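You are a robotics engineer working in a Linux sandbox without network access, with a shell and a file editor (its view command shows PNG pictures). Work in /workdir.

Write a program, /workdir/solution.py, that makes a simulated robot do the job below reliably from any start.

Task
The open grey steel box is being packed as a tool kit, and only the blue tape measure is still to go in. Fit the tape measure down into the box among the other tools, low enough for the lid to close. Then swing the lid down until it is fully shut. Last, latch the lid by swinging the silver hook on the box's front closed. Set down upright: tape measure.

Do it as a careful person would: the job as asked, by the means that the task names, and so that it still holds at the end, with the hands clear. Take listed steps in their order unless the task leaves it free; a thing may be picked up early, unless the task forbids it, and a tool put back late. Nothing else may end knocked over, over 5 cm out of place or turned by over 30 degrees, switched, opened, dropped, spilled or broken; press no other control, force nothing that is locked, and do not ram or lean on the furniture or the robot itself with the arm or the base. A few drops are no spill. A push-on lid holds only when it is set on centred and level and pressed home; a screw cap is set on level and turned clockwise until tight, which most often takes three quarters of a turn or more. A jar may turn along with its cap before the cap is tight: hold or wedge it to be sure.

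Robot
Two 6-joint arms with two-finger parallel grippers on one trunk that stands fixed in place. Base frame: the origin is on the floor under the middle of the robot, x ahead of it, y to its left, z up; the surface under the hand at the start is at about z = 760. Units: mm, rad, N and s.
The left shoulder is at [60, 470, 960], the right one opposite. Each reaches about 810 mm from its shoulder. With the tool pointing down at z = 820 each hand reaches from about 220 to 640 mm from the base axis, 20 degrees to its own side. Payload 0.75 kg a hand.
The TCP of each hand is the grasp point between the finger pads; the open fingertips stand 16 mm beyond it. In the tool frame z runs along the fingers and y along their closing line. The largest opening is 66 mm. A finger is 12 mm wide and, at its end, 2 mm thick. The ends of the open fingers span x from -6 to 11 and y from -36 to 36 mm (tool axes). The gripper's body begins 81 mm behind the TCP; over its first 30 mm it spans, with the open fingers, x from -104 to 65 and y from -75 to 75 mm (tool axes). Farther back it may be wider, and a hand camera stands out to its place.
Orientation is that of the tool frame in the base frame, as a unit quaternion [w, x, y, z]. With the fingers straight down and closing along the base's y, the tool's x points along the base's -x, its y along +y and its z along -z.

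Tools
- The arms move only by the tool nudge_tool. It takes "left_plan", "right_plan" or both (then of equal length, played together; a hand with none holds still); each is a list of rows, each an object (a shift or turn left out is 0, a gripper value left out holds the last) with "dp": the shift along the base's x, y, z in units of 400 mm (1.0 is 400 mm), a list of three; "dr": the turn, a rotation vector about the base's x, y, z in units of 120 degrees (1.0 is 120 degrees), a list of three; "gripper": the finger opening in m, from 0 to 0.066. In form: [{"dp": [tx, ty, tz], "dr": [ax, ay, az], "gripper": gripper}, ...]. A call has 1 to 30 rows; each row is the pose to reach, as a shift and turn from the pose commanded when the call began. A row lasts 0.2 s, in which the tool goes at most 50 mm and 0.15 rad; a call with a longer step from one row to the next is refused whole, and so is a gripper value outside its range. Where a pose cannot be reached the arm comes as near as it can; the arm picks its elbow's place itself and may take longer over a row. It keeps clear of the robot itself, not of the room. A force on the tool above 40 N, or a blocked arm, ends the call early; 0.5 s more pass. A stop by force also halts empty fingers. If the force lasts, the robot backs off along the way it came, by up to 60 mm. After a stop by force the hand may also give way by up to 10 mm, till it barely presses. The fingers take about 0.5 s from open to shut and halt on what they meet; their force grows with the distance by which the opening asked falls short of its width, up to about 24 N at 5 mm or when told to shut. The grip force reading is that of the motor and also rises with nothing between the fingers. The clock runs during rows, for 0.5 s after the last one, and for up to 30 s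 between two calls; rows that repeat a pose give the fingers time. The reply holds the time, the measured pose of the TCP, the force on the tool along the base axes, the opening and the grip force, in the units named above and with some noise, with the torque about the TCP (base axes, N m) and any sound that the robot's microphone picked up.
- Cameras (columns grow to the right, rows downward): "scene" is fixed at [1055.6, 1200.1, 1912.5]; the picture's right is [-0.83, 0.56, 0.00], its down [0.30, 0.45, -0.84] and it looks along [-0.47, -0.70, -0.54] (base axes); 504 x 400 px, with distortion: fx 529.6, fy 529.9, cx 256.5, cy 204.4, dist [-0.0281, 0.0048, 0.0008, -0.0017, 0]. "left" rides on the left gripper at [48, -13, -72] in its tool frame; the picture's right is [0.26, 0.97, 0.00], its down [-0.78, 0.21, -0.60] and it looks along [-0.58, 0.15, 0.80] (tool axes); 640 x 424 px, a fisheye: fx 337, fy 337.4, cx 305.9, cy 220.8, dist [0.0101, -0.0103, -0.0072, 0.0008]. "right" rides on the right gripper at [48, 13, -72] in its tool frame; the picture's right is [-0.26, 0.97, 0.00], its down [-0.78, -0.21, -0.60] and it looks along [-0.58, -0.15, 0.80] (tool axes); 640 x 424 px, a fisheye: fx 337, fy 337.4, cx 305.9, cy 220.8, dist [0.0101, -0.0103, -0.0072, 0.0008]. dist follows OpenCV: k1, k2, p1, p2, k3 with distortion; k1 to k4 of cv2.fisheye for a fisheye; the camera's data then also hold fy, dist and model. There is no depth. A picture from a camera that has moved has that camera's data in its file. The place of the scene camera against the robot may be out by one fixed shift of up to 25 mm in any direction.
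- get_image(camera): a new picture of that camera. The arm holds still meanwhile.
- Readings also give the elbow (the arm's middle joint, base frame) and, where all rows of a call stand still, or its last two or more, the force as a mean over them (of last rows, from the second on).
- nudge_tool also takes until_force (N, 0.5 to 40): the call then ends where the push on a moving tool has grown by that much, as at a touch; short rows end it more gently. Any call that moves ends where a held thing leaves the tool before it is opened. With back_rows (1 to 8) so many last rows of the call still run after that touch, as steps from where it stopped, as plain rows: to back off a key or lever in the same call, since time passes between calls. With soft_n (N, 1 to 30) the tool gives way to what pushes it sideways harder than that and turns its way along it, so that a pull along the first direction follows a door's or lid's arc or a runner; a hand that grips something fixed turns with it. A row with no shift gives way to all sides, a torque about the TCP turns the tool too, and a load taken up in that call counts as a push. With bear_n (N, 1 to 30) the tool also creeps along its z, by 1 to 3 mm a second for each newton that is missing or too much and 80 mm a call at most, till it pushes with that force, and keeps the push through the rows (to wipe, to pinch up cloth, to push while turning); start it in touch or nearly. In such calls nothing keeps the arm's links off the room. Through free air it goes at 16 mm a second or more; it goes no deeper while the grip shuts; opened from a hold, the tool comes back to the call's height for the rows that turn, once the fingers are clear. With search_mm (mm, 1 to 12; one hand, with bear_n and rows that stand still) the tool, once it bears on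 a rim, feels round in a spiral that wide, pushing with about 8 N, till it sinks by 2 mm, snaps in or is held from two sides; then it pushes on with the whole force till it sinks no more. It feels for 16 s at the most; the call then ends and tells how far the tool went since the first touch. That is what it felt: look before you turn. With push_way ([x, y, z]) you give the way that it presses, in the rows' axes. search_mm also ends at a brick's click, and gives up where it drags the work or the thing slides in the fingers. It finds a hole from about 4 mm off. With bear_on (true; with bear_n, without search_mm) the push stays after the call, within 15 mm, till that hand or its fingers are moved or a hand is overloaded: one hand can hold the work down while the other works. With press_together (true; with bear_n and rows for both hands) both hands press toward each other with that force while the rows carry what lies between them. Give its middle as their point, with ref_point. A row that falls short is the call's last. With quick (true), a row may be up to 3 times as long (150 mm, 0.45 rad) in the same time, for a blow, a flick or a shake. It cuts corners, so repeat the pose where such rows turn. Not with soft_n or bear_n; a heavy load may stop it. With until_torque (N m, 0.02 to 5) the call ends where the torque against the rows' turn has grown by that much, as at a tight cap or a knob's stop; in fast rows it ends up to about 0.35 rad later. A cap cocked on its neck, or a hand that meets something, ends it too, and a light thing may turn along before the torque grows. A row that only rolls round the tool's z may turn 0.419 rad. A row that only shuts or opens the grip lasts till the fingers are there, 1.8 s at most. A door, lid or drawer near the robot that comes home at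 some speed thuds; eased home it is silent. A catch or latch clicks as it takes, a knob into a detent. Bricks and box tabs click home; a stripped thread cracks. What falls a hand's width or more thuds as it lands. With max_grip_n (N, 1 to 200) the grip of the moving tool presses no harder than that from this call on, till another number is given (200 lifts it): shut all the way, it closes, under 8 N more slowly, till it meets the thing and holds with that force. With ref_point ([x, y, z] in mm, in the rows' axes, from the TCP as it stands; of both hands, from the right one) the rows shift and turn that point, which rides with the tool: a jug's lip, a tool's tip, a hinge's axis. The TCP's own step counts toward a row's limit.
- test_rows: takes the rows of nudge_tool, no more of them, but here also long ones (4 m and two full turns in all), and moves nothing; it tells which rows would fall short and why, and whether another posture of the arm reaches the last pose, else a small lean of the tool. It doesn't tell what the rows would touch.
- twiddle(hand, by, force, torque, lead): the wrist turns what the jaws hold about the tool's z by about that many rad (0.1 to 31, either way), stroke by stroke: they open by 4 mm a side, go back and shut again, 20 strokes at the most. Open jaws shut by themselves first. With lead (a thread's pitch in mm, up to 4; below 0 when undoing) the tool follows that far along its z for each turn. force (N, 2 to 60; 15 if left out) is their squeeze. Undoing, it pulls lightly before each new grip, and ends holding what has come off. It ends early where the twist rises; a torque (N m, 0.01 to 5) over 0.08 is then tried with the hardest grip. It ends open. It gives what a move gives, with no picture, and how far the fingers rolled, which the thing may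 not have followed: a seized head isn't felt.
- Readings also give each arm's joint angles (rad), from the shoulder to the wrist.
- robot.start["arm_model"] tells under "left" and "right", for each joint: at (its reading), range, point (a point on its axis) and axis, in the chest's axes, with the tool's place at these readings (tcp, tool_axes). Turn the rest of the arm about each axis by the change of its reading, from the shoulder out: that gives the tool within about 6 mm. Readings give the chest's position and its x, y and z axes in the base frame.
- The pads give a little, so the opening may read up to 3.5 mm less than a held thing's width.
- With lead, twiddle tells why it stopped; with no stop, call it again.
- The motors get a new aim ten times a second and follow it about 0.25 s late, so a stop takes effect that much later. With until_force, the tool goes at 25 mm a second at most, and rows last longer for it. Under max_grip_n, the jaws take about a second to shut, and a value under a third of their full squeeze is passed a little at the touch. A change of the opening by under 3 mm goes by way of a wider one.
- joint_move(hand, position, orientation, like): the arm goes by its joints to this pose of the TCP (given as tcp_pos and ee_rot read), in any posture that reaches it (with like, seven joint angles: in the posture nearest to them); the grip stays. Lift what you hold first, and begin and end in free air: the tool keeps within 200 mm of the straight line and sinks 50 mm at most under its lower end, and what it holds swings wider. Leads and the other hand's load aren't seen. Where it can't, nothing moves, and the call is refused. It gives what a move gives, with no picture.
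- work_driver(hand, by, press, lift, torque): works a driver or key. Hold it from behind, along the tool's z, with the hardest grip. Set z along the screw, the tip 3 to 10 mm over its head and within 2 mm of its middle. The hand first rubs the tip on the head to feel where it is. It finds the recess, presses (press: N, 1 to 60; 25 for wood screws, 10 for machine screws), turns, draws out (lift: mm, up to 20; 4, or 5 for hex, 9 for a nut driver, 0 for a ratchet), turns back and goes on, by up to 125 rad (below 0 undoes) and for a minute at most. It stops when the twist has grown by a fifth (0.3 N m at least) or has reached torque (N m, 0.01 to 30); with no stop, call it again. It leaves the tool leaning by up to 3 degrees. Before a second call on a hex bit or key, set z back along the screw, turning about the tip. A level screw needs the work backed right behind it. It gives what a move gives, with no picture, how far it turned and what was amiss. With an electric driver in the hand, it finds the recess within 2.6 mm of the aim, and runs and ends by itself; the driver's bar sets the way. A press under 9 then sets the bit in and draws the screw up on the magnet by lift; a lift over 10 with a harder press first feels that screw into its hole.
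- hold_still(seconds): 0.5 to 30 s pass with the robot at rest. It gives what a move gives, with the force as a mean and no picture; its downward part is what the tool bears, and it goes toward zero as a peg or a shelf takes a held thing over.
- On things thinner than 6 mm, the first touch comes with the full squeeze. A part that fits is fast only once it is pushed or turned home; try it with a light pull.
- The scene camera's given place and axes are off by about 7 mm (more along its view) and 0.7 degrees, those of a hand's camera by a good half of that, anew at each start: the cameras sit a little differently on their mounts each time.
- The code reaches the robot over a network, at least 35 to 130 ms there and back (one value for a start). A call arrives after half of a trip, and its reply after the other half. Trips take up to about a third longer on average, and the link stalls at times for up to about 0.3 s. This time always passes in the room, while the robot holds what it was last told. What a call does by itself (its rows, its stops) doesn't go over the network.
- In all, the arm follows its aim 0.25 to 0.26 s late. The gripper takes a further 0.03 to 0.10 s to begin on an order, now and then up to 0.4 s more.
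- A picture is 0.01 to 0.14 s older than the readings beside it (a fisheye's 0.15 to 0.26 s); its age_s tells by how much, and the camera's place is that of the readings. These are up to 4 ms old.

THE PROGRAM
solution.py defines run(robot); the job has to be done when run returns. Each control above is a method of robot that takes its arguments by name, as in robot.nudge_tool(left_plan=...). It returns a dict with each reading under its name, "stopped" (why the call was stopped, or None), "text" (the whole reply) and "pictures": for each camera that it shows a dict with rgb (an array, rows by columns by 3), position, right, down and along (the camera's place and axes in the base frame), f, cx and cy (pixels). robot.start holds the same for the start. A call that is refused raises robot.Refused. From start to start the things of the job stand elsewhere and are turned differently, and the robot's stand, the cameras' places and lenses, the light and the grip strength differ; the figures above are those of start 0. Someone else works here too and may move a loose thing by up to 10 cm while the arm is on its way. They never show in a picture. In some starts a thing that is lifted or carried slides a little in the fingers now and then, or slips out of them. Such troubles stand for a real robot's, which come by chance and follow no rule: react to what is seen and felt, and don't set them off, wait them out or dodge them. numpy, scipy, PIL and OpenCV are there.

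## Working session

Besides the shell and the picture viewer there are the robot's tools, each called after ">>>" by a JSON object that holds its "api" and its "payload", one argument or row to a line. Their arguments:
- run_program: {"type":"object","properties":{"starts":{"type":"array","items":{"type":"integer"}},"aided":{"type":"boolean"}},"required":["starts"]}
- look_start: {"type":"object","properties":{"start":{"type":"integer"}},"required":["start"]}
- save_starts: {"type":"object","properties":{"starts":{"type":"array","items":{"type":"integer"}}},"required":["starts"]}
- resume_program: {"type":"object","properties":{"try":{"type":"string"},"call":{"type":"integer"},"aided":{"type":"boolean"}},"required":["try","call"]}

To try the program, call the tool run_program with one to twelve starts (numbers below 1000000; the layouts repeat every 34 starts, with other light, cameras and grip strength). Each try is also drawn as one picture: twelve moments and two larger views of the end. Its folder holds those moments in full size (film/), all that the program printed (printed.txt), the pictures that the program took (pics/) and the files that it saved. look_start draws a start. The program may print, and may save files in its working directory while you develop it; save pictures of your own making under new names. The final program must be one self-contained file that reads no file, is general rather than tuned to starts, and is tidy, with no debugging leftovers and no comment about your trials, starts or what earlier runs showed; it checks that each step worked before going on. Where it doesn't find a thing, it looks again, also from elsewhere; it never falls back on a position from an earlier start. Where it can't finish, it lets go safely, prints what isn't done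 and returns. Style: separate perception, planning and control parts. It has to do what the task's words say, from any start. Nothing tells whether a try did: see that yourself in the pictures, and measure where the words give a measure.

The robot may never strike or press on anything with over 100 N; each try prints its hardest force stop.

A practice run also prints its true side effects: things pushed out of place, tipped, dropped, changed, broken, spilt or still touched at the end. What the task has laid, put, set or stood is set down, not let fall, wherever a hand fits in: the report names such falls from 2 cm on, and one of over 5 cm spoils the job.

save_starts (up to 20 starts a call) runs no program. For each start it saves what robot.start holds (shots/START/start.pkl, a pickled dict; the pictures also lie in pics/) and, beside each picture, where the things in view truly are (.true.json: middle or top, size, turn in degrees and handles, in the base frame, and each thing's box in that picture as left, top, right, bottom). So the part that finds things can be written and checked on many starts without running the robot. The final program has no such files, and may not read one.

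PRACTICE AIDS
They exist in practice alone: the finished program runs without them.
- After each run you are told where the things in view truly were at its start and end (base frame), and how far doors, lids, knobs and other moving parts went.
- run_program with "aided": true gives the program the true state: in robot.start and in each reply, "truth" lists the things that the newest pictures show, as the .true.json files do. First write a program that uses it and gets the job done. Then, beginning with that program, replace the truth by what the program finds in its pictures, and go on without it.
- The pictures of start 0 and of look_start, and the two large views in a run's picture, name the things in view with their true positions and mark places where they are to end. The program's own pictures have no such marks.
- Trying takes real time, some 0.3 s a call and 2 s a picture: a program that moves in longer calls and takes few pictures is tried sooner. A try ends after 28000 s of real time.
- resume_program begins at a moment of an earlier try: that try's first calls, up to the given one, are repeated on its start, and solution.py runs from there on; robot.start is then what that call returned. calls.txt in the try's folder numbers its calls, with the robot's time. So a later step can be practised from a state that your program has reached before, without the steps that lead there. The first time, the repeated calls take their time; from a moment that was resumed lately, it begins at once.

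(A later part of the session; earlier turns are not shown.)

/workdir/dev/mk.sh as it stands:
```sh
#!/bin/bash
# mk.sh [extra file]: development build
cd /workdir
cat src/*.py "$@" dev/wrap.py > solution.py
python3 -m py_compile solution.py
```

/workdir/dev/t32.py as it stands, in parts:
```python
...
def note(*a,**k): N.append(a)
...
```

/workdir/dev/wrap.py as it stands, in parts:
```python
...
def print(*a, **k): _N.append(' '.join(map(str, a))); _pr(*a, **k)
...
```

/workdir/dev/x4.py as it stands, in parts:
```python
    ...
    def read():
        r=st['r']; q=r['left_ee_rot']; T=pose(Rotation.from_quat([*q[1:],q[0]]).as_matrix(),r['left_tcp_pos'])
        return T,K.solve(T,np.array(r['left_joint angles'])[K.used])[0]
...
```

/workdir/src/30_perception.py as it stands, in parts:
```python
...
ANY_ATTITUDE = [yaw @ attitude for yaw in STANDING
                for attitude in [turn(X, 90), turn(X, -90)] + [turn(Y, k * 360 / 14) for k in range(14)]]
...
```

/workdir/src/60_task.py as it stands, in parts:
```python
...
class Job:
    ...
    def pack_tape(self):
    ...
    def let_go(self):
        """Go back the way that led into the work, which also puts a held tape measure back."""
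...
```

>>> {"api": "run_program", "payload": {
  "starts": [90,91,92,93,94,95,96,97,98,99,100,101],
  "aided": true
}}

```text
start 90: the program ran to its end; ended at 179 s after 83 calls; force stops 0; side effects: none; picture: runs/030_start90/film.png
truly, at the start (base frame, mm): tape measure middle [313.0, 151.0, 793.0], turned 65.0 degrees; safe box top [370.0, -100.0, 764.0], turned -90.0 degrees; battery box lid middle [518.0, -99.0, 980.0], turned to 105.0 degrees (shut 0.0, open 105.0); battery box hook middle [261.0, -126.0, 857.0], turned to 70.0 degrees (shut 0.0, open 70.0); sanding block middle [350.0, 310.0, 775.0], turned -90.0 degrees; black propeller middle [611.0, -397.0, 874.0], turned -134.0 degrees; motor bell middle [627.0, -413.0, 874.0], turned to 0.0 degrees (shut 0.0, open 360.0)
truly, at the end (base frame, mm): battery box lid middle [368.0, -99.0, 904.0], turned to -0.0 degrees (shut 0.0, open 105.0); battery box hook middle [261.0, -107.0, 880.0], turned to 0.0 degrees (shut 0.0, open 70.0); sanding block middle [350.0, 310.0, 775.0], turned -90.0 degrees; black propeller middle [611.0, -397.0, 874.0], turned -134.0 degrees; motor bell middle [627.0, -413.0, 874.0], turned to 0.0 degrees (shut 0.0, open 360.0)
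truly, parts that move: battery box lid turns from 0 (shut) to 105 (open) degrees: 105 at the start, -0 to 105 on the way, -0 at the end; battery box hook turns from 0 (shut) to 70 (open) degrees: 70 at the start, -0 to 70 on the way, 0 at the end; motor bell turns from 0 (shut) to 360 (open) degrees: 0 at the start, 0 to 0 on the way, 0 at the end
The tape measure stands in the box, the lid is shut and the hook is closed.

start 91: the program ran to its end; ended at 177 s after 84 calls; force stops 0; side effects: none; picture: runs/030_start91/film.png
truly, at the start (base frame, mm): tape measure middle [413.0, 345.0, 793.0], turned -64.0 degrees; safe box top [387.0, 51.0, 764.0], turned -90.0 degrees; battery box lid middle [535.0, 54.0, 980.0], turned to 105.0 degrees (shut 0.0, open 105.0); battery box hook middle [279.0, 24.0, 857.0], turned to 70.0 degrees (shut 0.0, open 70.0); sanding block middle [400.0, 460.0, 775.0], turned -90.0 degrees
truly, at the end (base frame, mm): battery box lid middle [385.0, 53.0, 904.0], turned to -0.0 degrees (shut 0.0, open 105.0); battery box hook middle [278.0, 43.0, 880.0], turned to 0.0 degrees (shut 0.0, open 70.0); sanding block middle [400.0, 460.0, 775.0], turned -90.0 degrees
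truly, parts that move: battery box lid turns from 0 (shut) to 105 (open) degrees: 105 at the start, -0 to 105 on the way, -0 at the end; battery box hook turns from 0 (shut) to 70 (open) degrees: 70 at the start, -0 to 70 on the way, 0 at the end
The tape measure stands in the box, the lid is shut and the hook is closed.

start 92: the program ran to its end; ended at 187 s after 83 calls; force stops 0; side effects: none; picture: runs/030_start92/film.png
truly, at the start (base frame, mm): tape measure middle [308.0, 168.0, 793.0], turned 5.0 degrees; safe box top [386.0, -142.0, 764.0], turned -95.0 degrees; battery box lid middle [533.0, -152.0, 980.0], turned to 105.0 degrees (shut 0.0, open 105.0); battery box hook middle [276.0, -159.0, 857.0], turned to 70.0 degrees (shut 0.0, open 70.0); sanding block middle [400.0, 260.0, 775.0], turned -90.0 degrees
truly, at the end (base frame, mm): battery box lid middle [384.0, -140.0, 904.0], turned to -0.0 degrees (shut 0.0, open 105.0); battery box hook middle [277.0, -141.0, 880.0], turned to 0.0 degrees (shut 0.0, open 70.0)
truly, parts that move: battery box lid turns from 0 (shut) to 105 (open) degrees: 105 at the start, -0 to 105 on the way, -0 at the end; battery box hook turns from 0 (shut) to 70 (open) degrees: 70 at the start, -0 to 70 on the way, 0 at the end
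The tape measure stands in the box, the lid is shut and the hook is closed.

start 93: the program ran to its end; ended at 178 s after 82 calls; force stops 0; side effects: none; picture: runs/030_start93/film.png
truly, at the start (base frame, mm): tape measure middle [410.0, 176.0, 793.0], turned 148.0 degrees; safe box top [308.0, -130.0, 764.0], turned -90.0 degrees; battery box lid middle [456.0, -129.0, 980.0], turned to 105.0 degrees (shut 0.0, open 105.0); battery box hook middle [199.0, -156.0, 857.0], turned to 70.0 degrees (shut 0.0, open 70.0); sanding block middle [350.0, 310.0, 775.0], turned -90.0 degrees; black propeller middle [611.0, -397.0, 874.0], turned -134.0 degrees; motor bell middle [627.0, -413.0, 874.0], turned to 0.0 degrees (shut 0.0, open 360.0); spring clamp middle [330.0, -236.0, 776.0], turned -90.0 degrees
truly, at the end (base frame, mm): battery box lid middle [308.0, -126.0, 904.0], turned to -0.0 degrees (shut 0.0, open 105.0); battery box hook middle [201.0, -134.0, 880.0], turned to 0.0 degrees (shut 0.0, open 70.0); black propeller middle [611.0, -397.0, 874.0], turned -134.0 degrees; sanding block middle [350.0, 310.0, 775.0], turned -90.0 degrees; motor bell middle [627.0, -413.0, 874.0], turned to 0.0 degrees (shut 0.0, open 360.0)
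truly, parts that move: battery box lid turns from 0 (shut) to 105 (open) degrees: 105 at the start, -0 to 105 on the way, -0 at the end; battery box hook turns from 0 (shut) to 70 (open) degrees: 70 at the start, -0 to 70 on the way, 0 at the end; motor bell turns from 0 (shut) to 360 (open) degrees: 0 at the start, 0 to 0 on the way, 0 at the end
The tape measure stands in the box, the lid is shut and the hook is closed.

start 94: the program ran to its end; ended at 185 s after 77 calls; force stops 0; side effects: none; picture: runs/030_start94/film.png
truly, at the start (base frame, mm): tape measure middle [493.0, 205.0, 793.0], turned 97.0 degrees; safe box top [385.0, -105.0, 764.0], turned -85.0 degrees; battery box lid middle [532.0, -92.0, 980.0], turned to 105.0 degrees (shut 0.0, open 105.0); battery box hook middle [279.0, -139.0, 857.0], turned to 70.0 degrees (shut 0.0, open 70.0); sanding block middle [400.0, 260.0, 775.0], turned -90.0 degrees
truly, at the end (base frame, mm): battery box lid middle [384.0, -105.0, 904.0], turned to -0.0 degrees (shut 0.0, open 105.0); battery box hook middle [278.0, -122.0, 880.0], turned to 0.0 degrees (shut 0.0, open 70.0)
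truly, parts that move: battery box lid turns from 0 (shut) to 105 (open) degrees: 105 at the start, -0 to 105 on the way, -0 at the end; battery box hook turns from 0 (shut) to 70 (open) degrees: 70 at the start, -0 to 70 on the way, 0 at the end; hot air switch slides from 0 (shut) to 10 (open) mm: 0 at the start, 0 to 0 on the way, 0 at the end
The tape measure stands in the box, the lid is shut and the hook is closed.

start 95: the program ran to its end; ended at 175 s after 77 calls; force stops 0; side effects: none; picture: runs/030_start95/film.png
truly, at the start (base frame, mm): tape measure middle [472.0, 302.0, 793.0], turned -107.0 degrees; safe box top [395.0, -68.0, 764.0], turned -92.0 degrees; battery box lid middle [543.0, -71.0, 980.0], turned to 105.0 degrees (shut 0.0, open 105.0); battery box hook middle [286.0, -91.0, 857.0], turned to 70.0 degrees (shut 0.0, open 70.0); sanding block middle [400.0, 410.0, 775.0], turned -90.0 degrees
truly, at the end (base frame, mm): battery box lid middle [393.0, -66.0, 904.0], turned to -0.0 degrees (shut 0.0, open 105.0); battery box hook middle [286.0, -71.0, 880.0], turned to 0.0 degrees (shut 0.0, open 70.0); sanding block middle [400.0, 410.0, 775.0], turned -90.0 degrees
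truly, parts that move: battery box lid turns from 0 (shut) to 105 (open) degrees: 105 at the start, -0 to 105 on the way, -0 at the end; battery box hook turns from 0 (shut) to 70 (open) degrees: 70 at the start, -0 to 70 on the way, 0 at the end
The tape measure stands in the box, the lid is shut and the hook is closed.

start 96: the program ran to its end; ended at 166 s after 80 calls; force stops 0; side effects: none; picture: runs/030_start96/film.png
truly, at the start (base frame, mm): tape measure middle [284.0, 396.0, 793.0], turned 101.0 degrees; safe box top [320.0, 68.0, 764.0], turned -95.0 degrees; battery box lid middle [467.0, 57.0, 980.0], turned to 105.0 degrees (shut 0.0, open 105.0); battery box hook middle [210.0, 52.0, 857.0], turned to 70.0 degrees (shut 0.0, open 70.0); sanding block middle [350.0, 460.0, 775.0], turned -90.0 degrees
truly, at the end (base frame, mm): battery box lid middle [319.0, 71.0, 904.0], turned to -0.0 degrees (shut 0.0, open 105.0); battery box hook middle [212.0, 72.0, 880.0], turned to 0.0 degrees (shut 0.0, open 70.0); sanding block middle [350.0, 460.0, 775.0], turned -90.0 degrees
truly, parts that move: battery box lid turns from 0 (shut) to 105 (open) degrees: 105 at the start, -0 to 105 on the way, -0 at the end; battery box hook turns from 0 (shut) to 70 (open) degrees: 70 at the start, -0 to 70 on the way, 0 at the end
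The tape measure stands in the box, the lid is shut and the hook is closed.

start 97: the program ran to its end; ended at 171 s after 76 calls; force stops 0; side effects: none; picture: runs/030_start97/film.png
truly, at the start (base frame, mm): tape measure middle [256.0, 171.0, 793.0], turned 18.0 degrees; safe box top [370.0, -100.0, 764.0], turned -90.0 degrees; battery box lid middle [518.0, -99.0, 980.0], turned to 105.0 degrees (shut 0.0, open 105.0); battery box hook middle [261.0, -126.0, 857.0], turned to 70.0 degrees (shut 0.0, open 70.0); sanding block middle [350.0, 310.0, 775.0], turned -90.0 degrees; black propeller middle [611.0, -397.0, 874.0], turned -134.0 degrees; motor bell middle [627.0, -413.0, 874.0], turned to 0.0 degrees (shut 0.0, open 360.0)
truly, at the end (base frame, mm): battery box lid middle [368.0, -99.0, 904.0], turned to -0.0 degrees (shut 0.0, open 105.0); battery box hook middle [261.0, -107.0, 880.0], turned to 0.0 degrees (shut 0.0, open 70.0); black propeller middle [611.0, -397.0, 874.0], turned -134.0 degrees; sanding block middle [350.0, 310.0, 775.0], turned -90.0 degrees; motor bell middle [627.0, -413.0, 874.0], turned to 0.0 degrees (shut 0.0, open 360.0)
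truly, parts that move: battery box lid turns from 0 (shut) to 105 (open) degrees: 105 at the start, -0 to 105 on the way, -0 at the end; battery box hook turns from 0 (shut) to 70 (open) degrees: 70 at the start, -0 to 70 on the way, 0 at the end; motor bell turns from 0 (shut) to 360 (open) degrees: 0 at the start, 0 to 0 on the way, 0 at the end
The tape measure stands in the box, the lid is shut and the hook is closed.

start 98: the program ran to its end; ended at 183 s after 81 calls; force stops 0; side effects: none; picture: runs/030_start98/film.png
truly, at the start (base frame, mm): tape measure middle [281.0, 257.0, 793.0], turned 12.0 degrees; safe box top [345.0, -136.0, 764.0], turned -84.0 degrees; battery box lid middle [492.0, -119.0, 980.0], turned to 105.0 degrees (shut 0.0, open 105.0); battery box hook middle [240.0, -173.0, 857.0], turned to 70.0 degrees (shut 0.0, open 70.0); sanding block middle [350.0, 360.0, 775.0], turned -90.0 degrees; spinner nut middle [602.0, -339.0, 874.0], turned -134.0 degrees; black propeller middle [611.0, -347.0, 874.0], turned -134.0 degrees; motor bell middle [627.0, -363.0, 874.0], turned to 0.0 degrees (shut 0.0, open 360.0)
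truly, at the end (base frame, mm): battery box lid middle [343.0, -135.0, 904.0], turned to -0.0 degrees (shut 0.0, open 105.0); battery box hook middle [238.0, -154.0, 880.0], turned to 0.0 degrees (shut 0.0, open 70.0); sanding block middle [350.0, 360.0, 775.0], turned -90.0 degrees; spinner nut middle [602.0, -339.0, 874.0], turned -134.0 degrees; black propeller middle [611.0, -347.0, 874.0], turned -134.0 degrees; motor bell middle [627.0, -363.0, 874.0], turned to 0.0 degrees (shut 0.0, open 360.0)
truly, parts that move: battery box lid turns from 0 (shut) to 105 (open) degrees: 105 at the start, -0 to 105 on the way, -0 at the end; battery box hook turns from 0 (shut) to 70 (open) degrees: 70 at the start, -0 to 70 on the way, 0 at the end; motor bell turns from 0 (shut) to 360 (open) degrees: 0 at the start, 0 to 0 on the way, 0 at the end
The tape measure stands in the box, the lid is shut and the hook is closed.

start 99: the program ran to its end; ended at 170 s after 76 calls; force stops 0; side effects: none; picture: runs/030_start99/film.png
truly, at the start (base frame, mm): tape measure middle [289.0, 160.0, 793.0], turned 48.0 degrees; safe box top [370.0, -100.0, 764.0], turned -90.0 degrees; battery box lid middle [518.0, -99.0, 980.0], turned to 105.0 degrees (shut 0.0, open 105.0); battery box hook middle [261.0, -126.0, 857.0], turned to 70.0 degrees (shut 0.0, open 70.0); sanding block middle [350.0, 310.0, 775.0], turned -90.0 degrees; black propeller middle [611.0, -397.0, 874.0], turned -134.0 degrees; motor bell middle [627.0, -413.0, 874.0], turned to 0.0 degrees (shut 0.0, open 360.0)
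truly, at the end (base frame, mm): battery box lid middle [369.0, -97.0, 904.0], turned to -0.0 degrees (shut 0.0, open 105.0); battery box hook middle [262.0, -105.0, 880.0], turned to 0.0 degrees (shut 0.0, open 70.0); sanding block middle [350.0, 310.0, 775.0], turned -90.0 degrees; black propeller middle [611.0, -397.0, 874.0], turned -134.0 degrees; motor bell middle [627.0, -413.0, 874.0], turned to 0.0 degrees (shut 0.0, open 360.0)
truly, parts that move: battery box lid turns from 0 (shut) to 105 (open) degrees: 105 at the start, -0 to 105 on the way, -0 at the end; battery box hook turns from 0 (shut) to 70 (open) degrees: 70 at the start, -0 to 70 on the way, 0 at the end; motor bell turns from 0 (shut) to 360 (open) degrees: 0 at the start, 0 to 0 on the way, 0 at the end
The tape measure stands in the box, the lid is shut and the hook is closed.

start 100: the program ran to its end; ended at 172 s after 77 calls; force stops 0; side effects: none; picture: runs/030_start100/film.png
truly, at the start (base frame, mm): tape measure middle [268.0, 290.0, 793.0], turned 130.0 degrees; safe box top [370.0, 0.0, 764.0], turned -90.0 degrees; battery box lid middle [518.0, 1.0, 980.0], turned to 105.0 degrees (shut 0.0, open 105.0); battery box hook middle [261.0, -26.0, 857.0], turned to 70.0 degrees (shut 0.0, open 70.0); sanding block middle [350.0, 410.0, 775.0], turned -90.0 degrees
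truly, at the end (base frame, mm): battery box lid middle [368.0, 2.0, 904.0], turned to -0.0 degrees (shut 0.0, open 105.0); battery box hook middle [261.0, -6.0, 880.0], turned to 0.0 degrees (shut 0.0, open 70.0); sanding block middle [350.0, 410.0, 775.0], turned -90.0 degrees
truly, parts that move: battery box lid turns from 0 (shut) to 105 (open) degrees: 105 at the start, -0 to 105 on the way, -0 at the end; battery box hook turns from 0 (shut) to 70 (open) degrees: 70 at the start, -0 to 70 on the way, 0 at the end
The tape measure stands in the box, the lid is shut and the hook is closed.

start 101: the program ran to its end; ended at 178 s after 83 calls; force stops 0; side effects: none; picture: runs/030_start101/film.png
truly, at the start (base frame, mm): tape measure middle [263.0, 147.0, 793.0], turned -20.0 degrees; safe box top [370.0, -100.0, 764.0], turned -90.0 degrees; battery box lid middle [518.0, -99.0, 980.0], turned to 105.0 degrees (shut 0.0, open 105.0); battery box hook middle [261.0, -126.0, 857.0], turned to 70.0 degrees (shut 0.0, open 70.0); sanding block middle [350.0, 310.0, 775.0], turned -90.0 degrees; spinner nut middle [602.0, -389.0, 874.0], turned -134.0 degrees; black propeller middle [611.0, -397.0, 874.0], turned -134.0 degrees; motor bell middle [627.0, -413.0, 874.0], turned to 0.0 degrees (shut 0.0, open 360.0)
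truly, at the end (base frame, mm): battery box lid middle [368.0, -99.0, 904.0], turned to -0.0 degrees (shut 0.0, open 105.0); battery box hook middle [261.0, -107.0, 880.0], turned to 0.0 degrees (shut 0.0, open 70.0); spinner nut middle [602.0, -389.0, 874.0], turned -134.0 degrees; sanding block middle [350.0, 310.0, 775.0], turned -90.0 degrees; black propeller middle [611.0, -397.0, 874.0], turned -134.0 degrees; motor bell middle [627.0, -413.0, 874.0], turned to 0.0 degrees (shut 0.0, open 360.0)
truly, parts that move: battery box lid turns from 0 (shut) to 105 (open) degrees: 105 at the start, -0 to 105 on the way, -0 at the end; battery box hook turns from 0 (shut) to 70 (open) degrees: 70 at the start, -0 to 70 on the way, 0 at the end; motor bell turns from 0 (shut) to 360 (open) degrees: 0 at the start, 0 to 0 on the way, 0 at the end
The tape measure stands in the box, the lid is shut and the hook is closed.
```

```bash
cd /workdir; python3 dev/st.py 030
```

```text
030_start90 T[313, 151, 793] set(33s) T[327, 1, 797] held [19, 19, 18, 18] 
030_start91 T[413, 345, 793] set(32s) T[344, 155, 797] held [20, 20, 21, 21] 
030_start92 T[308, 168, 793] set(37s) T[356, -35, 797] held [20, 20, 20, 20] 
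030_start93 T[410, 176, 793] set(30s) T[269, -22, 797] held [18, 18, 17, 18] 
030_start94 T[493, 205, 793] set(40s) T[332, -8, 797] held [19, 20, 20, 20] 
030_start95 T[472, 302, 793] set(30s) T[358, 49, 797] held [21, 21, 20, 20] 
030_start96 T[284, 396, 793] set(26s) T[288, 172, 797] held [18, 18, 18, 18] 
030_start97 T[256, 171, 793] set(30s) T[326, 8, 797] held [20, 20, 20, 20] 
030_start98 T[281, 257, 793] set(30s) T[294, -33, 797] held [20, 20, 20, 19] 
030_start99 T[289, 160, 793] set(27s) T[331, 4, 797] held [18, 18, 18, 17] 
030_start100 T[268, 290, 793] set(29s) T[331, 94, 797] held [18, 18, 18, 19] 
030_start101 T[263, 147, 793] set(32s) T[329, -3, 797] held [16, 16, 16, 15] 
```

```bash
cd /workdir; cat > dev/marg.py <<'EOF'
import sys,glob,re,numpy as np,collections
R=collections.defaultdict(list)
for pat in sys.argv[1:]:
  for r in sorted(glob.glob('/workdir/runs/%s*'%pat)):
    N=open(r+'/notes.txt').read().split('\n'); nm=r.split('/')[-1]; pushes=0
    for l in N:
        w=l.replace('[',' ').replace(']',' ').split()
        if len(w)<2: continue
        k=w[1]
        if k=='sight': R['sight share'].append((float(w[2]),nm,w[0])); R['sight matched'].append((float(w[3]),nm,w[0]))
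        if k=='track_box': R['box share'].append((float(w[2]),nm)); R['-there/here'].append((-round(float(w[3])/float(w[2]),2),nm))
        if k=='spot': R['-clutter'].append((-float(w[-1]),nm))
        if k=='find_tape': R['find'].append((float(w[-1]),nm,w[0]))
        if k=='track': R['track'].append((float(w[-1]),nm,w[0]))
        if k=='lid' and len(w)==6: R['lid shut'].append((float(w[2]),nm)); R['lid margin'].append((round(float(w[2])-max(map(float,w[3:])),2),nm))
        if k=='hook' and len(w)==5: R['hook'].append((float(w[3]),nm,w[2])); pushes+=1
        if k=='rest': R['rest y'].append((float(w[3]),nm)); R['-rest y'].append((-float(w[3]),nm))
        if k=='grasp': R['grasp merit'].append((float(w[3]),nm))
    R['-pushes'].append((-pushes,nm))
for k,v in R.items(): print(k,len(v),'med',np.median([x[0] for x in v]),*[' '.join(map(str,x)).replace('_start','/') for x in sorted(v)[:5]],sep=' | ')
EOF
python3 dev/marg.py 023 028 030
```

```text
box share | 112 | med | 0.605 | 0.29 030/101 | 0.41 030/94 | 0.42 030/99 | 0.43 028/77 | 0.43 028/77
-there/here | 112 | med | -1.0 | -1.18 030/97 | -1.09 030/98 | -1.07 030/101 | -1.05 030/96 | -1.04 030/94
sight share | 457 | med | 0.7 | 0.0 028/84 114: | 0.0 028/84 59: | 0.0 028/84 61: | 0.0 028/84 79: | 0.0 028/84 83:
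sight matched | 457 | med | 150.0 | 0.0 028/84 114: | 0.0 028/84 59: | 0.0 028/84 61: | 0.0 028/84 79: | 0.0 028/84 83:
-clutter | 28 | med | -0.01 | -0.02 028/85 | -0.02 030/101 | -0.01 023/66 | -0.01 023/67 | -0.01 023/68
find | 67 | med | 0.49 | 0.02 028/77 6: | 0.06 028/85 22: | 0.35 030/99 38: | 0.37 023/69 37: | 0.38 030/90 6:
grasp merit | 37 | med | 11.45 | 5.36 028/84 | 8.13 028/84 | 8.18 028/84 | 9.47 028/81 | 9.98 023/69
track | 198 | med | 0.49 | 0.09 023/69 26: | 0.11 023/69 16: | 0.13 023/69 21: | 0.16 023/69 24: | 0.27 023/67 25:
rest y | 28 | med | 173.5 | 171.3 030/98 | 171.9 028/76 | 172.3 023/66 | 172.6 028/77 | 172.7 028/86
-rest y | 28 | med | -173.5 | -175.0 028/85 | -174.6 030/90 | -174.4 028/83 | -174.4 030/91 | -174.3 028/89
lid shut | 28 | med | 0.7 | 0.54 023/69 | 0.58 028/85 | 0.62 023/66 | 0.64 028/88 | 0.65 028/78
lid margin | 28 | med | 0.195 | 0.04 028/85 | 0.12 030/91 | 0.13 023/68 | 0.14 030/97 | 0.15 028/83
hook | 28 | med | 0.595 | 0.5 023/69 0 | 0.5 030/100 0 | 0.5 030/93 0 | 0.52 023/68 0 | 0.53 028/78 0
-pushes | 28 | med | -1.0 | -1 023/66 | -1 023/67 | -1 023/68 | -1 023/69 | -1 028/75
```

View /workdir/runs/030_start94/film.png

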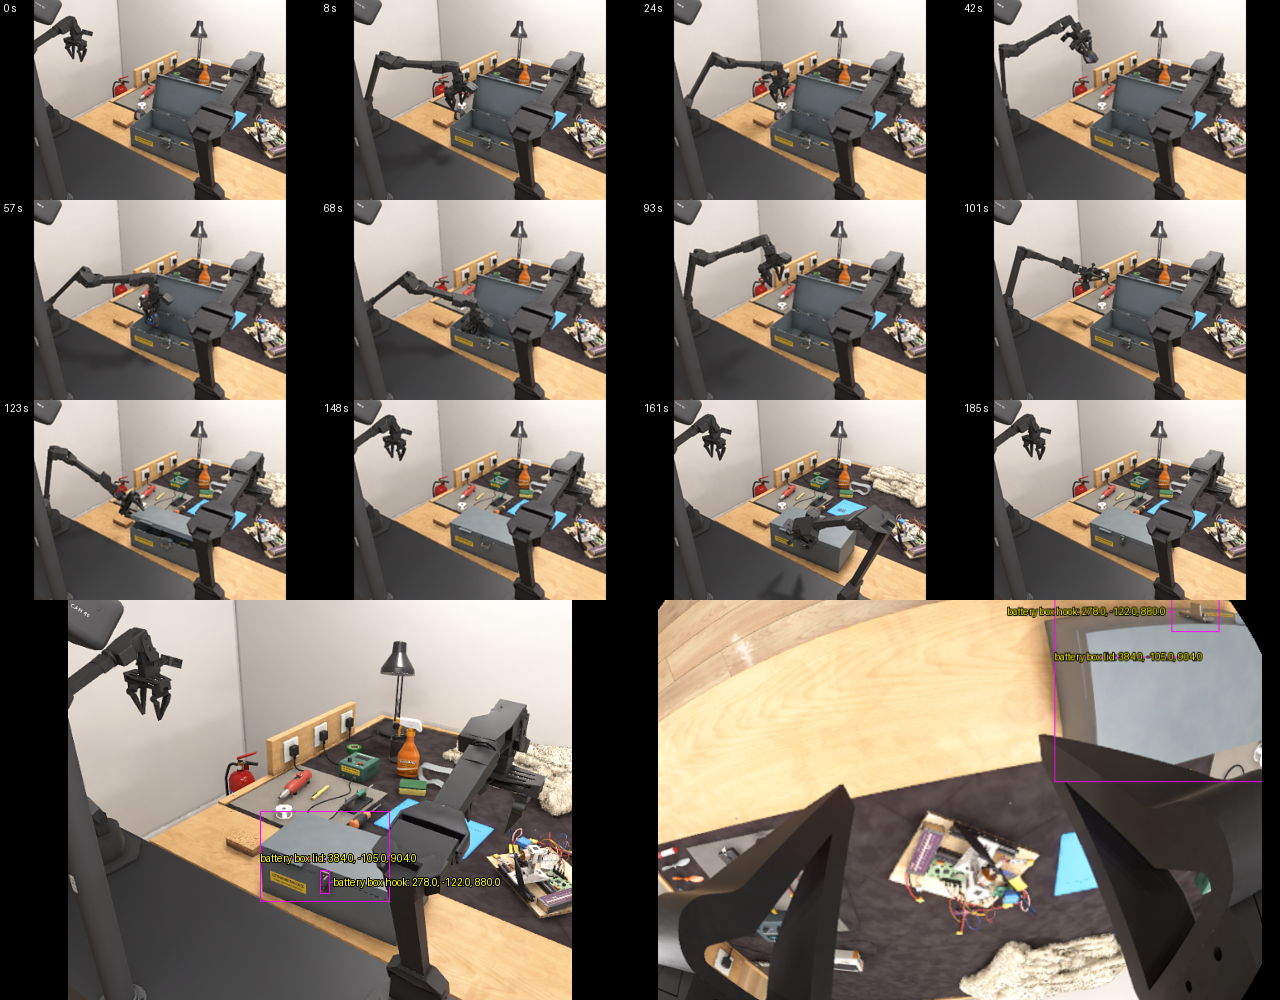

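```bash
cd /workdir; grep -h -E "track_box|: box" runs/030_start97/notes.txt runs/030_start101/notes.txt runs/030_start98/notes.txt; cat runs/0{17,18,19,23,24,26,27,28,30}_*/notes.txt | grep track_box | tr -d '[]' | awk '{d=sqrt($5*$5+$6*$6); if (d>15 || $10*$10>9) print $4/$3, $0}' | sort -rn | head -8; echo; grep -h ": box \[" runs/0{17,18,19,23,28,30}_*/notes.txt | wc -l;  grep -h -B1 ": lid " runs/028_start85/notes.txt runs/023_start69/notes.txt; grep -h sight runs/0{23,28,30}_*/notes.txt | awk '$3<0.5 && $4>0' | cut -c1-30 | tr '\n' ';'
```

```text
1: box [361.4 -94.0 777.8 -0.1]
3: track_box 0.62 0.62 [1.4 -0.8 0.2 0.0 0.0 0.0]
21: track_box 0.62 0.63 [1.3 -1.0 0.1 0.0 0.0 0.1]
43: track_box 0.64 0.63 [1.4 -0.7 0.2 0.0 0.0 0.0]
66: track_box 0.56 0.66 [-1.2 6.7 -0.1 -0.0 -0.0 -0.1]
1: box [383.9 -87.7 754.3 -0.1]
3: track_box 0.46 0.46 [0.1 0.1 -0.1 0.0 -0.0 0.0]
22: track_box 0.43 0.43 [0.2 -0.1 -0.2 0.0 -0.0 0.1]
47: track_box 0.45 0.45 [-0.1 0.2 -0.1 0.0 -0.0 -0.0]
72: track_box 0.29 0.31 [4.4 4.0 0.1 0.0 -0.0 1.5]
1: box [333.4 -125.9 769.7 6.8]
3: track_box 0.59 0.59 [-0.5 -0.9 0.0 0.0 -0.0 0.1]
23: track_box 0.59 0.59 [-0.6 -1.0 0.0 0.0 -0.0 0.1]
44: track_box 0.59 0.59 [-0.6 -0.8 0.1 0.0 -0.0 0.1]
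68: track_box 0.68 0.74 [-3.7 5.1 -0.0 0.0 -0.0 -0.1]
0.783333 67: track_box 0.60 0.47 -16.0 21.9 0.1 -0.0 -0.0 0.1
0.76087 20: track_box 0.46 0.35 7.4 -16.9 0.0 0.0 0.0 4.2
0.673913 70: track_box 0.46 0.31 12.6 4.3 0.0 -0.0 -0.0 -8.1

60
157: sight 0.58 206 [370.0 -1.5 766.2 0.5] [-0.2 -3.0 8.4 -0.1 2.8 0.4]
157: lid 0.58 0.54 0.34 0.31
--
61: sight 0.55 192 [351.4 -70.7 762.7 -2.9] [0.6 1.7 3.6 -0.0 2.6 0.0]
61: lid 0.54 0.38 0.33 0.30
67: sight 0.49 190 [374.8 -98.;71: sight 0.48 192 [369.5 -53.;9: sight 0.45 9 [378.1 -50.8 7;73: sight 0.47 180 [309.3 -125;13: sight 0.45 15 [372.9 -92.0;
```

```bash
cd /workdir; for r in 016 017 018 019; do python3 dev/st.py $r | grep SLIP | cut -c1-110; done; cat > dev/e11.py <<'EOF'

def tt():
    t = _L.truth or []; t = t['things'] if isinstance(t, dict) else t; t = {x['name']: x for x in t}.get('tape measure')
    return t and (t['centre'],t['yaw'],t['tilt'])
_search=Job.search_tape
def _search2(self,arm,near=None,attitudes=ANY_ATTITUDE):
    T=_search(self,arm,near,attitudes); note('truth',tt()); return T
Job.search_tape=_search2
def run(robot):
    job=Job(robot); note('TOPPLED')
    try: job.pack_tape(); print('packed')
    except Trouble as t: print('FAIL',t); job.let_go()
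EOF
bash dev/mk.sh dev/e11.py
```

```text
016_start0 T[352, 261, 793] SLIP(4.1s z133) held [18] ['Stopped: the left arm was stopped: stopped in row 7 (l
017_start0 T[352, 261, 793] SLIP(4.5s z133) T[351, 269, 793] set(26s) T[382, 118, 797] held [18, 24, 23, 22, 2
017_start28 T[284, 396, 793] SLIP(4.2s z150 thud) T[314, 425, 776] held [18] ['Stopped: the tape measure was n
019_start52 T[289, 285, 793] SLIP(4.3s z153) T[293, 259, 776] held [20] ['Stopped: the tape measure was not fo
019_start60 T[493, 205, 793] SLIP(5.1s z154 thud) T[390, 117, 795] held [19] ['Stopped: the tape measure was n
019_start61 T[472, 302, 793] SLIP(4.4s z150) T[471, 316, 793] set(30s) T[357, 49, 797] held [18, 17, 19, 19, 2
```

>>> {"api": "run_program", "payload": {
  "starts": [0,28,52,60,61,14,19,5,75,84,85,12],
  "aided": true
}}

```text
start 0: the program ran to its end; ended at 67 s after 42 calls; force stops 0; side effects: none; picture: runs/031_start0/film.png
truly, at the start (base frame, mm): tape measure middle [352.0, 261.0, 793.0], turned 120.0 degrees; safe box top [420.0, 0.0, 764.0], turned -90.0 degrees; battery box lid middle [568.0, 1.0, 980.0], turned to 105.0 degrees (shut 0.0, open 105.0); battery box hook middle [311.0, -26.0, 857.0], turned to 70.0 degrees (shut 0.0, open 70.0); sanding block middle [400.0, 410.0, 775.0], turned -90.0 degrees
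truly, at the end (base frame, mm): tape measure middle [377.0, 107.0, 797.0], turned 90.0 degrees; safe box top [420.0, 0.0, 764.0], turned -90.0 degrees; battery box lid middle [568.0, 1.0, 980.0], turned to 105.0 degrees (shut 0.0, open 105.0); battery box hook middle [311.0, -26.0, 857.0], turned to 70.0 degrees (shut 0.0, open 70.0); torch middle [420.0, 90.0, 786.0], turned -90.0 degrees; steel battery box middle [420.0, 0.0, 821.0], turned -90.0 degrees; stubby screwdriver middle [463.0, 55.0, 780.0], turned -90.0 degrees; spring clamp middle [442.0, -106.0, 776.0], turned -90.0 degrees; sanding block middle [400.0, 410.0, 775.0], turned -90.0 degrees; plug adapter middle [631.0, 147.0, 764.0], turned -75.0 degrees; pliers middle [635.0, 17.0, 768.0], turned -8.0 degrees; solder reel middle [605.0, 435.0, 779.0], turned -90.0 degrees
truly, parts that move: battery box lid turns from 0 (shut) to 105 (open) degrees: 105 at the start, 105 to 105 on the way, 105 at the end; battery box hook turns from 0 (shut) to 70 (open) degrees: 70 at the start, 70 to 70 on the way, 70 at the end
packed

start 28: the program ran to its end; ended at 66 s after 40 calls; force stops 0; side effects: none; picture: runs/031_start28/film.png
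truly, at the start (base frame, mm): tape measure middle [284.0, 396.0, 793.0], turned 101.0 degrees; safe box top [320.0, 68.0, 764.0], turned -95.0 degrees; battery box lid middle [467.0, 57.0, 980.0], turned to 105.0 degrees (shut 0.0, open 105.0); battery box hook middle [210.0, 52.0, 857.0], turned to 70.0 degrees (shut 0.0, open 70.0); sanding block middle [350.0, 460.0, 775.0], turned -90.0 degrees
truly, at the end (base frame, mm): tape measure middle [288.0, 178.0, 797.0], turned 85.0 degrees; safe box top [320.0, 68.0, 764.0], turned -95.0 degrees; battery box lid middle [467.0, 57.0, 980.0], turned to 105.0 degrees (shut 0.0, open 105.0); battery box hook middle [210.0, 52.0, 857.0], turned to 70.0 degrees (shut 0.0, open 70.0); torch middle [328.0, 158.0, 786.0], turned -95.0 degrees; stubby screwdriver middle [368.0, 119.0, 780.0], turned -95.0 degrees; steel battery box middle [320.0, 68.0, 821.0], turned -95.0 degrees; sanding block middle [350.0, 460.0, 775.0], turned -90.0 degrees; spring clamp middle [332.0, -40.0, 776.0], turned -95.0 degrees; pliers middle [585.0, 67.0, 768.0], turned -8.0 degrees
truly, parts that move: battery box lid turns from 0 (shut) to 105 (open) degrees: 105 at the start, 105 to 105 on the way, 105 at the end; battery box hook turns from 0 (shut) to 70 (open) degrees: 70 at the start, 70 to 70 on the way, 70 at the end
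packed

start 52: the program ran to its end; ended at 111 s after 58 calls; force stops 0; side effects: none; picture: runs/031_start52/film.png
truly, at the start (base frame, mm): tape measure middle [289.0, 285.0, 793.0], turned -170.0 degrees; safe box top [412.0, -9.0, 764.0], turned -89.0 degrees; battery box lid middle [560.0, -4.0, 980.0], turned to 105.0 degrees (shut 0.0, open 105.0); battery box hook middle [304.0, -37.0, 857.0], turned to 70.0 degrees (shut 0.0, open 70.0); sanding block middle [400.0, 410.0, 775.0], turned -90.0 degrees
truly, at the end (base frame, mm): tape measure middle [374.0, 101.0, 797.0], turned 90.0 degrees; safe box top [412.0, -9.0, 764.0], turned -89.0 degrees; battery box lid middle [560.0, -4.0, 980.0], turned to 105.0 degrees (shut 0.0, open 105.0); battery box hook middle [304.0, -37.0, 857.0], turned to 70.0 degrees (shut 0.0, open 70.0); torch middle [410.0, 81.0, 786.0], turned -89.0 degrees; stubby screwdriver middle [454.0, 47.0, 780.0], turned -89.0 degrees; steel battery box middle [412.0, -9.0, 821.0], turned -89.0 degrees; spring clamp middle [436.0, -115.0, 776.0], turned -89.0 degrees; sanding block middle [400.0, 410.0, 775.0], turned -90.0 degrees; plug adapter middle [631.0, 147.0, 764.0], turned -75.0 degrees
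truly, parts that move: battery box lid turns from 0 (shut) to 105 (open) degrees: 105 at the start, 105 to 105 on the way, 105 at the end; battery box hook turns from 0 (shut) to 70 (open) degrees: 70 at the start, 70 to 70 on the way, 70 at the end
Looking again: the tape measure slipped out of the fingers.
packed

start 60: the program ran to its end; ended at 80 s after 41 calls; force stops 0; side effects: none; picture: runs/031_start60/film.png
truly, at the start (base frame, mm): tape measure middle [493.0, 205.0, 793.0], turned 97.0 degrees; safe box top [385.0, -105.0, 764.0], turned -85.0 degrees; battery box lid middle [532.0, -92.0, 980.0], turned to 105.0 degrees (shut 0.0, open 105.0); battery box hook middle [279.0, -139.0, 857.0], turned to 70.0 degrees (shut 0.0, open 70.0); sanding block middle [400.0, 260.0, 775.0], turned -90.0 degrees
truly, at the end (base frame, mm): tape measure middle [335.0, -7.0, 797.0], turned -86.0 degrees; safe box top [385.0, -105.0, 764.0], turned -85.0 degrees; battery box lid middle [532.0, -92.0, 980.0], turned to 105.0 degrees (shut 0.0, open 105.0); battery box hook middle [279.0, -139.0, 857.0], turned to 70.0 degrees (shut 0.0, open 70.0); torch middle [378.0, -15.0, 786.0], turned -85.0 degrees; steel battery box middle [385.0, -105.0, 821.0], turned -85.0 degrees; stubby screwdriver middle [424.0, -47.0, 780.0], turned -85.0 degrees; sanding block middle [400.0, 260.0, 775.0], turned -90.0 degrees; spring clamp middle [415.0, -209.0, 776.0], turned -85.0 degrees
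truly, parts that move: battery box lid turns from 0 (shut) to 105 (open) degrees: 105 at the start, 105 to 105 on the way, 105 at the end; battery box hook turns from 0 (shut) to 70 (open) degrees: 70 at the start, 70 to 70 on the way, 70 at the end; hot air switch slides from 0 (shut) to 10 (open) mm: 0 at the start, 0 to 0 on the way, 0 at the end
packed

start 61: the program ran to its end; ended at 67 s after 39 calls; force stops 0; side effects: none; picture: runs/031_start61/film.png
truly, at the start (base frame, mm): tape measure middle [472.0, 302.0, 793.0], turned -107.0 degrees; safe box top [395.0, -68.0, 764.0], turned -92.0 degrees; battery box lid middle [543.0, -71.0, 980.0], turned to 105.0 degrees (shut 0.0, open 105.0); battery box hook middle [286.0, -91.0, 857.0], turned to 70.0 degrees (shut 0.0, open 70.0); sanding block middle [400.0, 410.0, 775.0], turned -90.0 degrees
truly, at the end (base frame, mm): tape measure middle [355.0, 42.0, 797.0], turned -92.0 degrees; safe box top [395.0, -68.0, 764.0], turned -92.0 degrees; battery box lid middle [543.0, -71.0, 980.0], turned to 105.0 degrees (shut 0.0, open 105.0); battery box hook middle [286.0, -91.0, 857.0], turned to 70.0 degrees (shut 0.0, open 70.0); torch middle [398.0, 22.0, 786.0], turned -92.0 degrees; steel battery box middle [395.0, -68.0, 821.0], turned -92.0 degrees; stubby screwdriver middle [440.0, -14.0, 780.0], turned -92.0 degrees; spring clamp middle [414.0, -175.0, 776.0], turned -92.0 degrees; plug adapter middle [631.0, 147.0, 764.0], turned -75.0 degrees; sanding block middle [400.0, 410.0, 775.0], turned -90.0 degrees
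truly, parts that move: battery box lid turns from 0 (shut) to 105 (open) degrees: 105 at the start, 105 to 105 on the way, 105 at the end; battery box hook turns from 0 (shut) to 70 (open) degrees: 70 at the start, 70 to 70 on the way, 70 at the end
packed

start 14: the program ran to its end; ended at 74 s after 41 calls; force stops 0; side effects: none; picture: runs/031_start14/film.png
truly, at the start (base frame, mm): tape measure middle [330.0, 145.0, 793.0], turned -157.0 degrees; safe box top [395.0, -147.0, 764.0], turned -86.0 degrees; battery box lid middle [542.0, -135.0, 980.0], turned to 105.0 degrees (shut 0.0, open 105.0); battery box hook middle [288.0, -180.0, 857.0], turned to 70.0 degrees (shut 0.0, open 70.0); sanding block middle [400.0, 260.0, 775.0], turned -90.0 degrees
truly, at the end (base frame, mm): tape measure middle [349.0, -35.0, 797.0], turned 94.0 degrees; safe box top [395.0, -147.0, 764.0], turned -86.0 degrees; battery box lid middle [542.0, -135.0, 980.0], turned to 105.0 degrees (shut 0.0, open 105.0); battery box hook middle [288.0, -181.0, 857.0], turned to 70.0 degrees (shut 0.0, open 70.0); torch middle [388.0, -57.0, 786.0], turned -86.0 degrees; stubby screwdriver middle [434.0, -89.0, 780.0], turned -86.0 degrees; steel battery box middle [395.0, -147.0, 821.0], turned -86.0 degrees; sanding block middle [400.0, 260.0, 775.0], turned -90.0 degrees; spring clamp middle [424.0, -252.0, 776.0], turned -86.0 degrees; plug adapter middle [631.0, -3.0, 764.0], turned -75.0 degrees
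truly, parts that move: battery box lid turns from 0 (shut) to 105 (open) degrees: 105 at the start, 105 to 105 on the way, 105 at the end; battery box hook turns from 0 (shut) to 70 (open) degrees: 70 at the start, 70 to 70 on the way, 70 at the end
packed

start 19: the program ran to its end; ended at 69 s after 42 calls; force stops 0; side effects: none; picture: runs/031_start19/film.png
truly, at the start (base frame, mm): tape measure middle [308.0, 354.0, 793.0], turned 121.0 degrees; safe box top [411.0, -32.0, 764.0], turned -84.0 degrees; battery box lid middle [558.0, -14.0, 980.0], turned to 105.0 degrees (shut 0.0, open 105.0); battery box hook middle [306.0, -70.0, 857.0], turned to 70.0 degrees (shut 0.0, open 70.0); sanding block middle [400.0, 410.0, 775.0], turned -90.0 degrees
truly, at the end (base frame, mm): tape measure middle [358.0, 67.0, 797.0], turned 96.0 degrees; safe box top [411.0, -32.0, 764.0], turned -83.0 degrees; battery box lid middle [558.0, -14.0, 980.0], turned to 105.0 degrees (shut 0.0, open 105.0); battery box hook middle [306.0, -70.0, 857.0], turned to 70.0 degrees (shut 0.0, open 70.0); torch middle [401.0, 57.0, 786.0], turned -83.0 degrees; steel battery box middle [411.0, -32.0, 821.0], turned -83.0 degrees; stubby screwdriver middle [448.0, 28.0, 780.0], turned -84.0 degrees; spring clamp middle [445.0, -135.0, 776.0], turned -84.0 degrees; plug adapter middle [631.0, 147.0, 764.0], turned -75.0 degrees; pliers middle [635.0, 17.0, 768.0], turned -8.0 degrees; sanding block middle [400.0, 410.0, 775.0], turned -90.0 degrees
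truly, parts that move: battery box lid turns from 0 (shut) to 105 (open) degrees: 105 at the start, 105 to 105 on the way, 105 at the end; battery box hook turns from 0 (shut) to 70 (open) degrees: 70 at the start, 70 to 70 on the way, 70 at the end
packed

start 5: the program ran to its end; ended at 70 s after 37 calls; force stops 0; side effects: none; picture: runs/031_start5/film.png
truly, at the start (base frame, mm): tape measure middle [269.0, 131.0, 793.0], turned -172.0 degrees; safe box top [370.0, -100.0, 764.0], turned -90.0 degrees; battery box lid middle [518.0, -99.0, 980.0], turned to 105.0 degrees (shut 0.0, open 105.0); battery box hook middle [261.0, -126.0, 857.0], turned to 70.0 degrees (shut 0.0, open 70.0); sanding block middle [350.0, 310.0, 775.0], turned -90.0 degrees; black propeller middle [611.0, -397.0, 874.0], turned -134.0 degrees; motor bell middle [627.0, -413.0, 874.0], turned to 0.0 degrees (shut 0.0, open 360.0)
truly, at the end (base frame, mm): tape measure middle [330.0, 19.0, 797.0], turned 90.0 degrees; safe box top [370.0, -100.0, 764.0], turned -90.0 degrees; battery box lid middle [518.0, -99.0, 980.0], turned to 105.0 degrees (shut 0.0, open 105.0); battery box hook middle [261.0, -126.0, 857.0], turned to 70.0 degrees (shut 0.0, open 70.0); torch middle [370.0, -10.0, 786.0], turned -90.0 degrees; stubby screwdriver middle [413.0, -45.0, 780.0], turned -90.0 degrees; steel battery box middle [370.0, -100.0, 821.0], turned -90.0 degrees; sanding block middle [350.0, 310.0, 775.0], turned -90.0 degrees; plug adapter middle [581.0, 47.0, 764.0], turned -75.0 degrees; spring clamp middle [392.0, -206.0, 776.0], turned -90.0 degrees; black propeller middle [611.0, -397.0, 874.0], turned -134.0 degrees; motor bell middle [627.0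, -413.0, 874.0], turned to 0.0 degrees (shut 0.0, open 360.0); solder reel middle [555.0, 335.0, 779.0], turned -90.0 degrees
truly, parts that move: battery box lid turns from 0 (shut) to 105 (open) degrees: 105 at the start, 105 to 105 on the way, 105 at the end; battery box hook turns from 0 (shut) to 70 (open) degrees: 70 at the start, 70 to 70 on the way, 70 at the end; motor bell turns from 0 (shut) to 360 (open) degrees: 0 at the start, 0 to 0 on the way, 0 at the end
packed

start 75: the program ran to its end; ended at 67 s after 39 calls; force stops 0; side effects: none; picture: runs/031_start75/film.png
truly, at the start (base frame, mm): tape measure middle [298.0, 374.0, 793.0], turned 142.0 degrees; safe box top [420.0, -50.0, 764.0], turned -90.0 degrees; battery box lid middle [568.0, -49.0, 980.0], turned to 105.0 degrees (shut 0.0, open 105.0); battery box hook middle [311.0, -76.0, 857.0], turned to 70.0 degrees (shut 0.0, open 70.0); sanding block middle [400.0, 360.0, 775.0], turned -90.0 degrees
truly, at the end (base frame, mm): tape measure middle [379.0, 58.0, 797.0], turned 89.0 degrees; safe box top [420.0, -50.0, 764.0], turned -90.0 degrees; battery box lid middle [568.0, -49.0, 980.0], turned to 105.0 degrees (shut 0.0, open 105.0); battery box hook middle [311.0, -76.0, 857.0], turned to 70.0 degrees (shut 0.0, open 70.0); torch middle [420.0, 40.0, 786.0], turned -90.0 degrees; stubby screwdriver middle [463.0, 5.0, 780.0], turned -90.0 degrees; steel battery box middle [420.0, -50.0, 821.0], turned -90.0 degrees; sanding block middle [400.0, 360.0, 775.0], turned -90.0 degrees; plug adapter middle [631.0, 97.0, 764.0], turned -75.0 degrees; spring clamp middle [442.0, -156.0, 776.0], turned -90.0 degrees; pliers middle [635.0, -33.0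, 768.0], turned -8.0 degrees; solder reel middle [605.0, 385.0, 779.0], turned -90.0 degrees
truly, parts that move: battery box lid turns from 0 (shut) to 105 (open) degrees: 105 at the start, 105 to 105 on the way, 105 at the end; battery box hook turns from 0 (shut) to 70 (open) degrees: 70 at the start, 70 to 70 on the way, 70 at the end
packed

start 84: the program ran to its end; ended at 71 s after 40 calls; force stops 0; side effects: none; picture: runs/031_start84/film.png
truly, at the start (base frame, mm): tape measure middle [275.0, 349.0, 793.0], turned 81.0 degrees; safe box top [370.0, 0.0, 764.0], turned -90.0 degrees; battery box lid middle [518.0, 1.0, 980.0], turned to 105.0 degrees (shut 0.0, open 105.0); battery box hook middle [261.0, -26.0, 857.0], turned to 70.0 degrees (shut 0.0, open 70.0); sanding block middle [350.0, 410.0, 775.0], turned -90.0 degrees
truly, at the end (base frame, mm): tape measure middle [327.0, 105.0, 797.0], turned 90.0 degrees; safe box top [370.0, 0.0, 764.0], turned -90.0 degrees; battery box lid middle [518.0, 1.0, 980.0], turned to 105.0 degrees (shut 0.0, open 105.0); battery box hook middle [261.0, -26.0, 857.0], turned to 70.0 degrees (shut 0.0, open 70.0); torch middle [370.0, 90.0, 786.0], turned -90.0 degrees; steel battery box middle [370.0, 0.0, 821.0], turned -90.0 degrees; stubby screwdriver middle [413.0, 55.0, 780.0], turned -90.0 degrees; spring clamp middle [392.0, -106.0, 776.0], turned -90.0 degrees; sanding block middle [350.0, 410.0, 775.0], turned -90.0 degrees
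truly, parts that move: battery box lid turns from 0 (shut) to 105 (open) degrees: 105 at the start, 105 to 105 on the way, 105 at the end; battery box hook turns from 0 (shut) to 70 (open) degrees: 70 at the start, 70 to 70 on the way, 70 at the end
packed

start 85: the program ran to its end; ended at 74 s after 45 calls; force stops 0; side effects: none; picture: runs/031_start85/film.png
truly, at the start (base frame, mm): tape measure middle [390.0, 275.0, 793.0], turned -36.0 degrees; safe box top [370.0, 0.0, 764.0], turned -90.0 degrees; battery box lid middle [518.0, 1.0, 980.0], turned to 105.0 degrees (shut 0.0, open 105.0); battery box hook middle [261.0, -26.0, 857.0], turned to 70.0 degrees (shut 0.0, open 70.0); sanding block middle [350.0, 410.0, 775.0], turned -90.0 degrees
truly, at the end (base frame, mm): tape measure middle [328.0, 113.0, 797.0], turned -90.0 degrees; safe box top [370.0, 0.0, 764.0], turned -90.0 degrees; battery box lid middle [518.0, 1.0, 980.0], turned to 105.0 degrees (shut 0.0, open 105.0); battery box hook middle [261.0, -26.0, 857.0], turned to 70.0 degrees (shut 0.0, open 70.0); torch middle [370.0, 90.0, 786.0], turned -90.0 degrees; steel battery box middle [370.0, 0.0, 821.0], turned -90.0 degrees; stubby screwdriver middle [413.0, 55.0, 780.0], turned -90.0 degrees; sanding block middle [350.0, 410.0, 775.0], turned -90.0 degrees; spring clamp middle [392.0, -106.0, 776.0], turned -90.0 degrees; plug adapter middle [581.0, 147.0, 764.0], turned -75.0 degrees
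truly, parts that move: battery box lid turns from 0 (shut) to 105 (open) degrees: 105 at the start, 105 to 105 on the way, 105 at the end; battery box hook turns from 0 (shut) to 70 (open) degrees: 70 at the start, 70 to 70 on the way, 70 at the end; hot air switch slides from 0 (shut) to 10 (open) mm: 0 at the start, 0 to 0 on the way, 0 at the end
packed

start 12: the program ran to its end; ended at 128 s after 69 calls; force stops 0; side effects: none; picture: runs/031_start12/film.png
truly, at the start (base frame, mm): tape measure middle [359.0, 296.0, 793.0], turned -60.0 degrees; safe box top [370.0, 0.0, 764.0], turned -90.0 degrees; battery box lid middle [518.0, 1.0, 980.0], turned to 105.0 degrees (shut 0.0, open 105.0); battery box hook middle [261.0, -26.0, 857.0], turned to 70.0 degrees (shut 0.0, open 70.0); sanding block middle [350.0, 410.0, 775.0], turned -90.0 degrees
truly, at the end (base frame, mm): tape measure middle [328.0, 105.0, 797.0], turned -90.0 degrees; safe box top [370.0, 0.0, 764.0], turned -90.0 degrees; battery box lid middle [518.0, 1.0, 980.0], turned to 105.0 degrees (shut 0.0, open 105.0); battery box hook middle [261.0, -26.0, 857.0], turned to 70.0 degrees (shut 0.0, open 70.0); torch middle [370.0, 90.0, 786.0], turned -90.0 degrees; steel battery box middle [370.0, 0.0, 821.0], turned -90.0 degrees; stubby screwdriver middle [413.0, 55.0, 780.0], turned -90.0 degrees; sanding block middle [350.0, 410.0, 775.0], turned -90.0 degrees; spring clamp middle [392.0, -106.0, 776.0], turned -90.0 degrees; plug adapter middle [581.0, 147.0, 764.0], turned -75.0 degrees; pliers middle [585.0, 17.0, 768.0], turned -8.0 degrees; solder reel middle [555.0, 435.0, 779.0], turned -90.0 degrees
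truly, parts that move: battery box lid turns from 0 (shut) to 105 (open) degrees: 105 at the start, 105 to 105 on the way, 105 at the end; battery box hook turns from 0 (shut) to 70 (open) degrees: 70 at the start, 70 to 70 on the way, 70 at the end
Looking again: the tape measure slipped out of the fingers.
Looking again: the tape measure slipped out of the fingers.
packed
```

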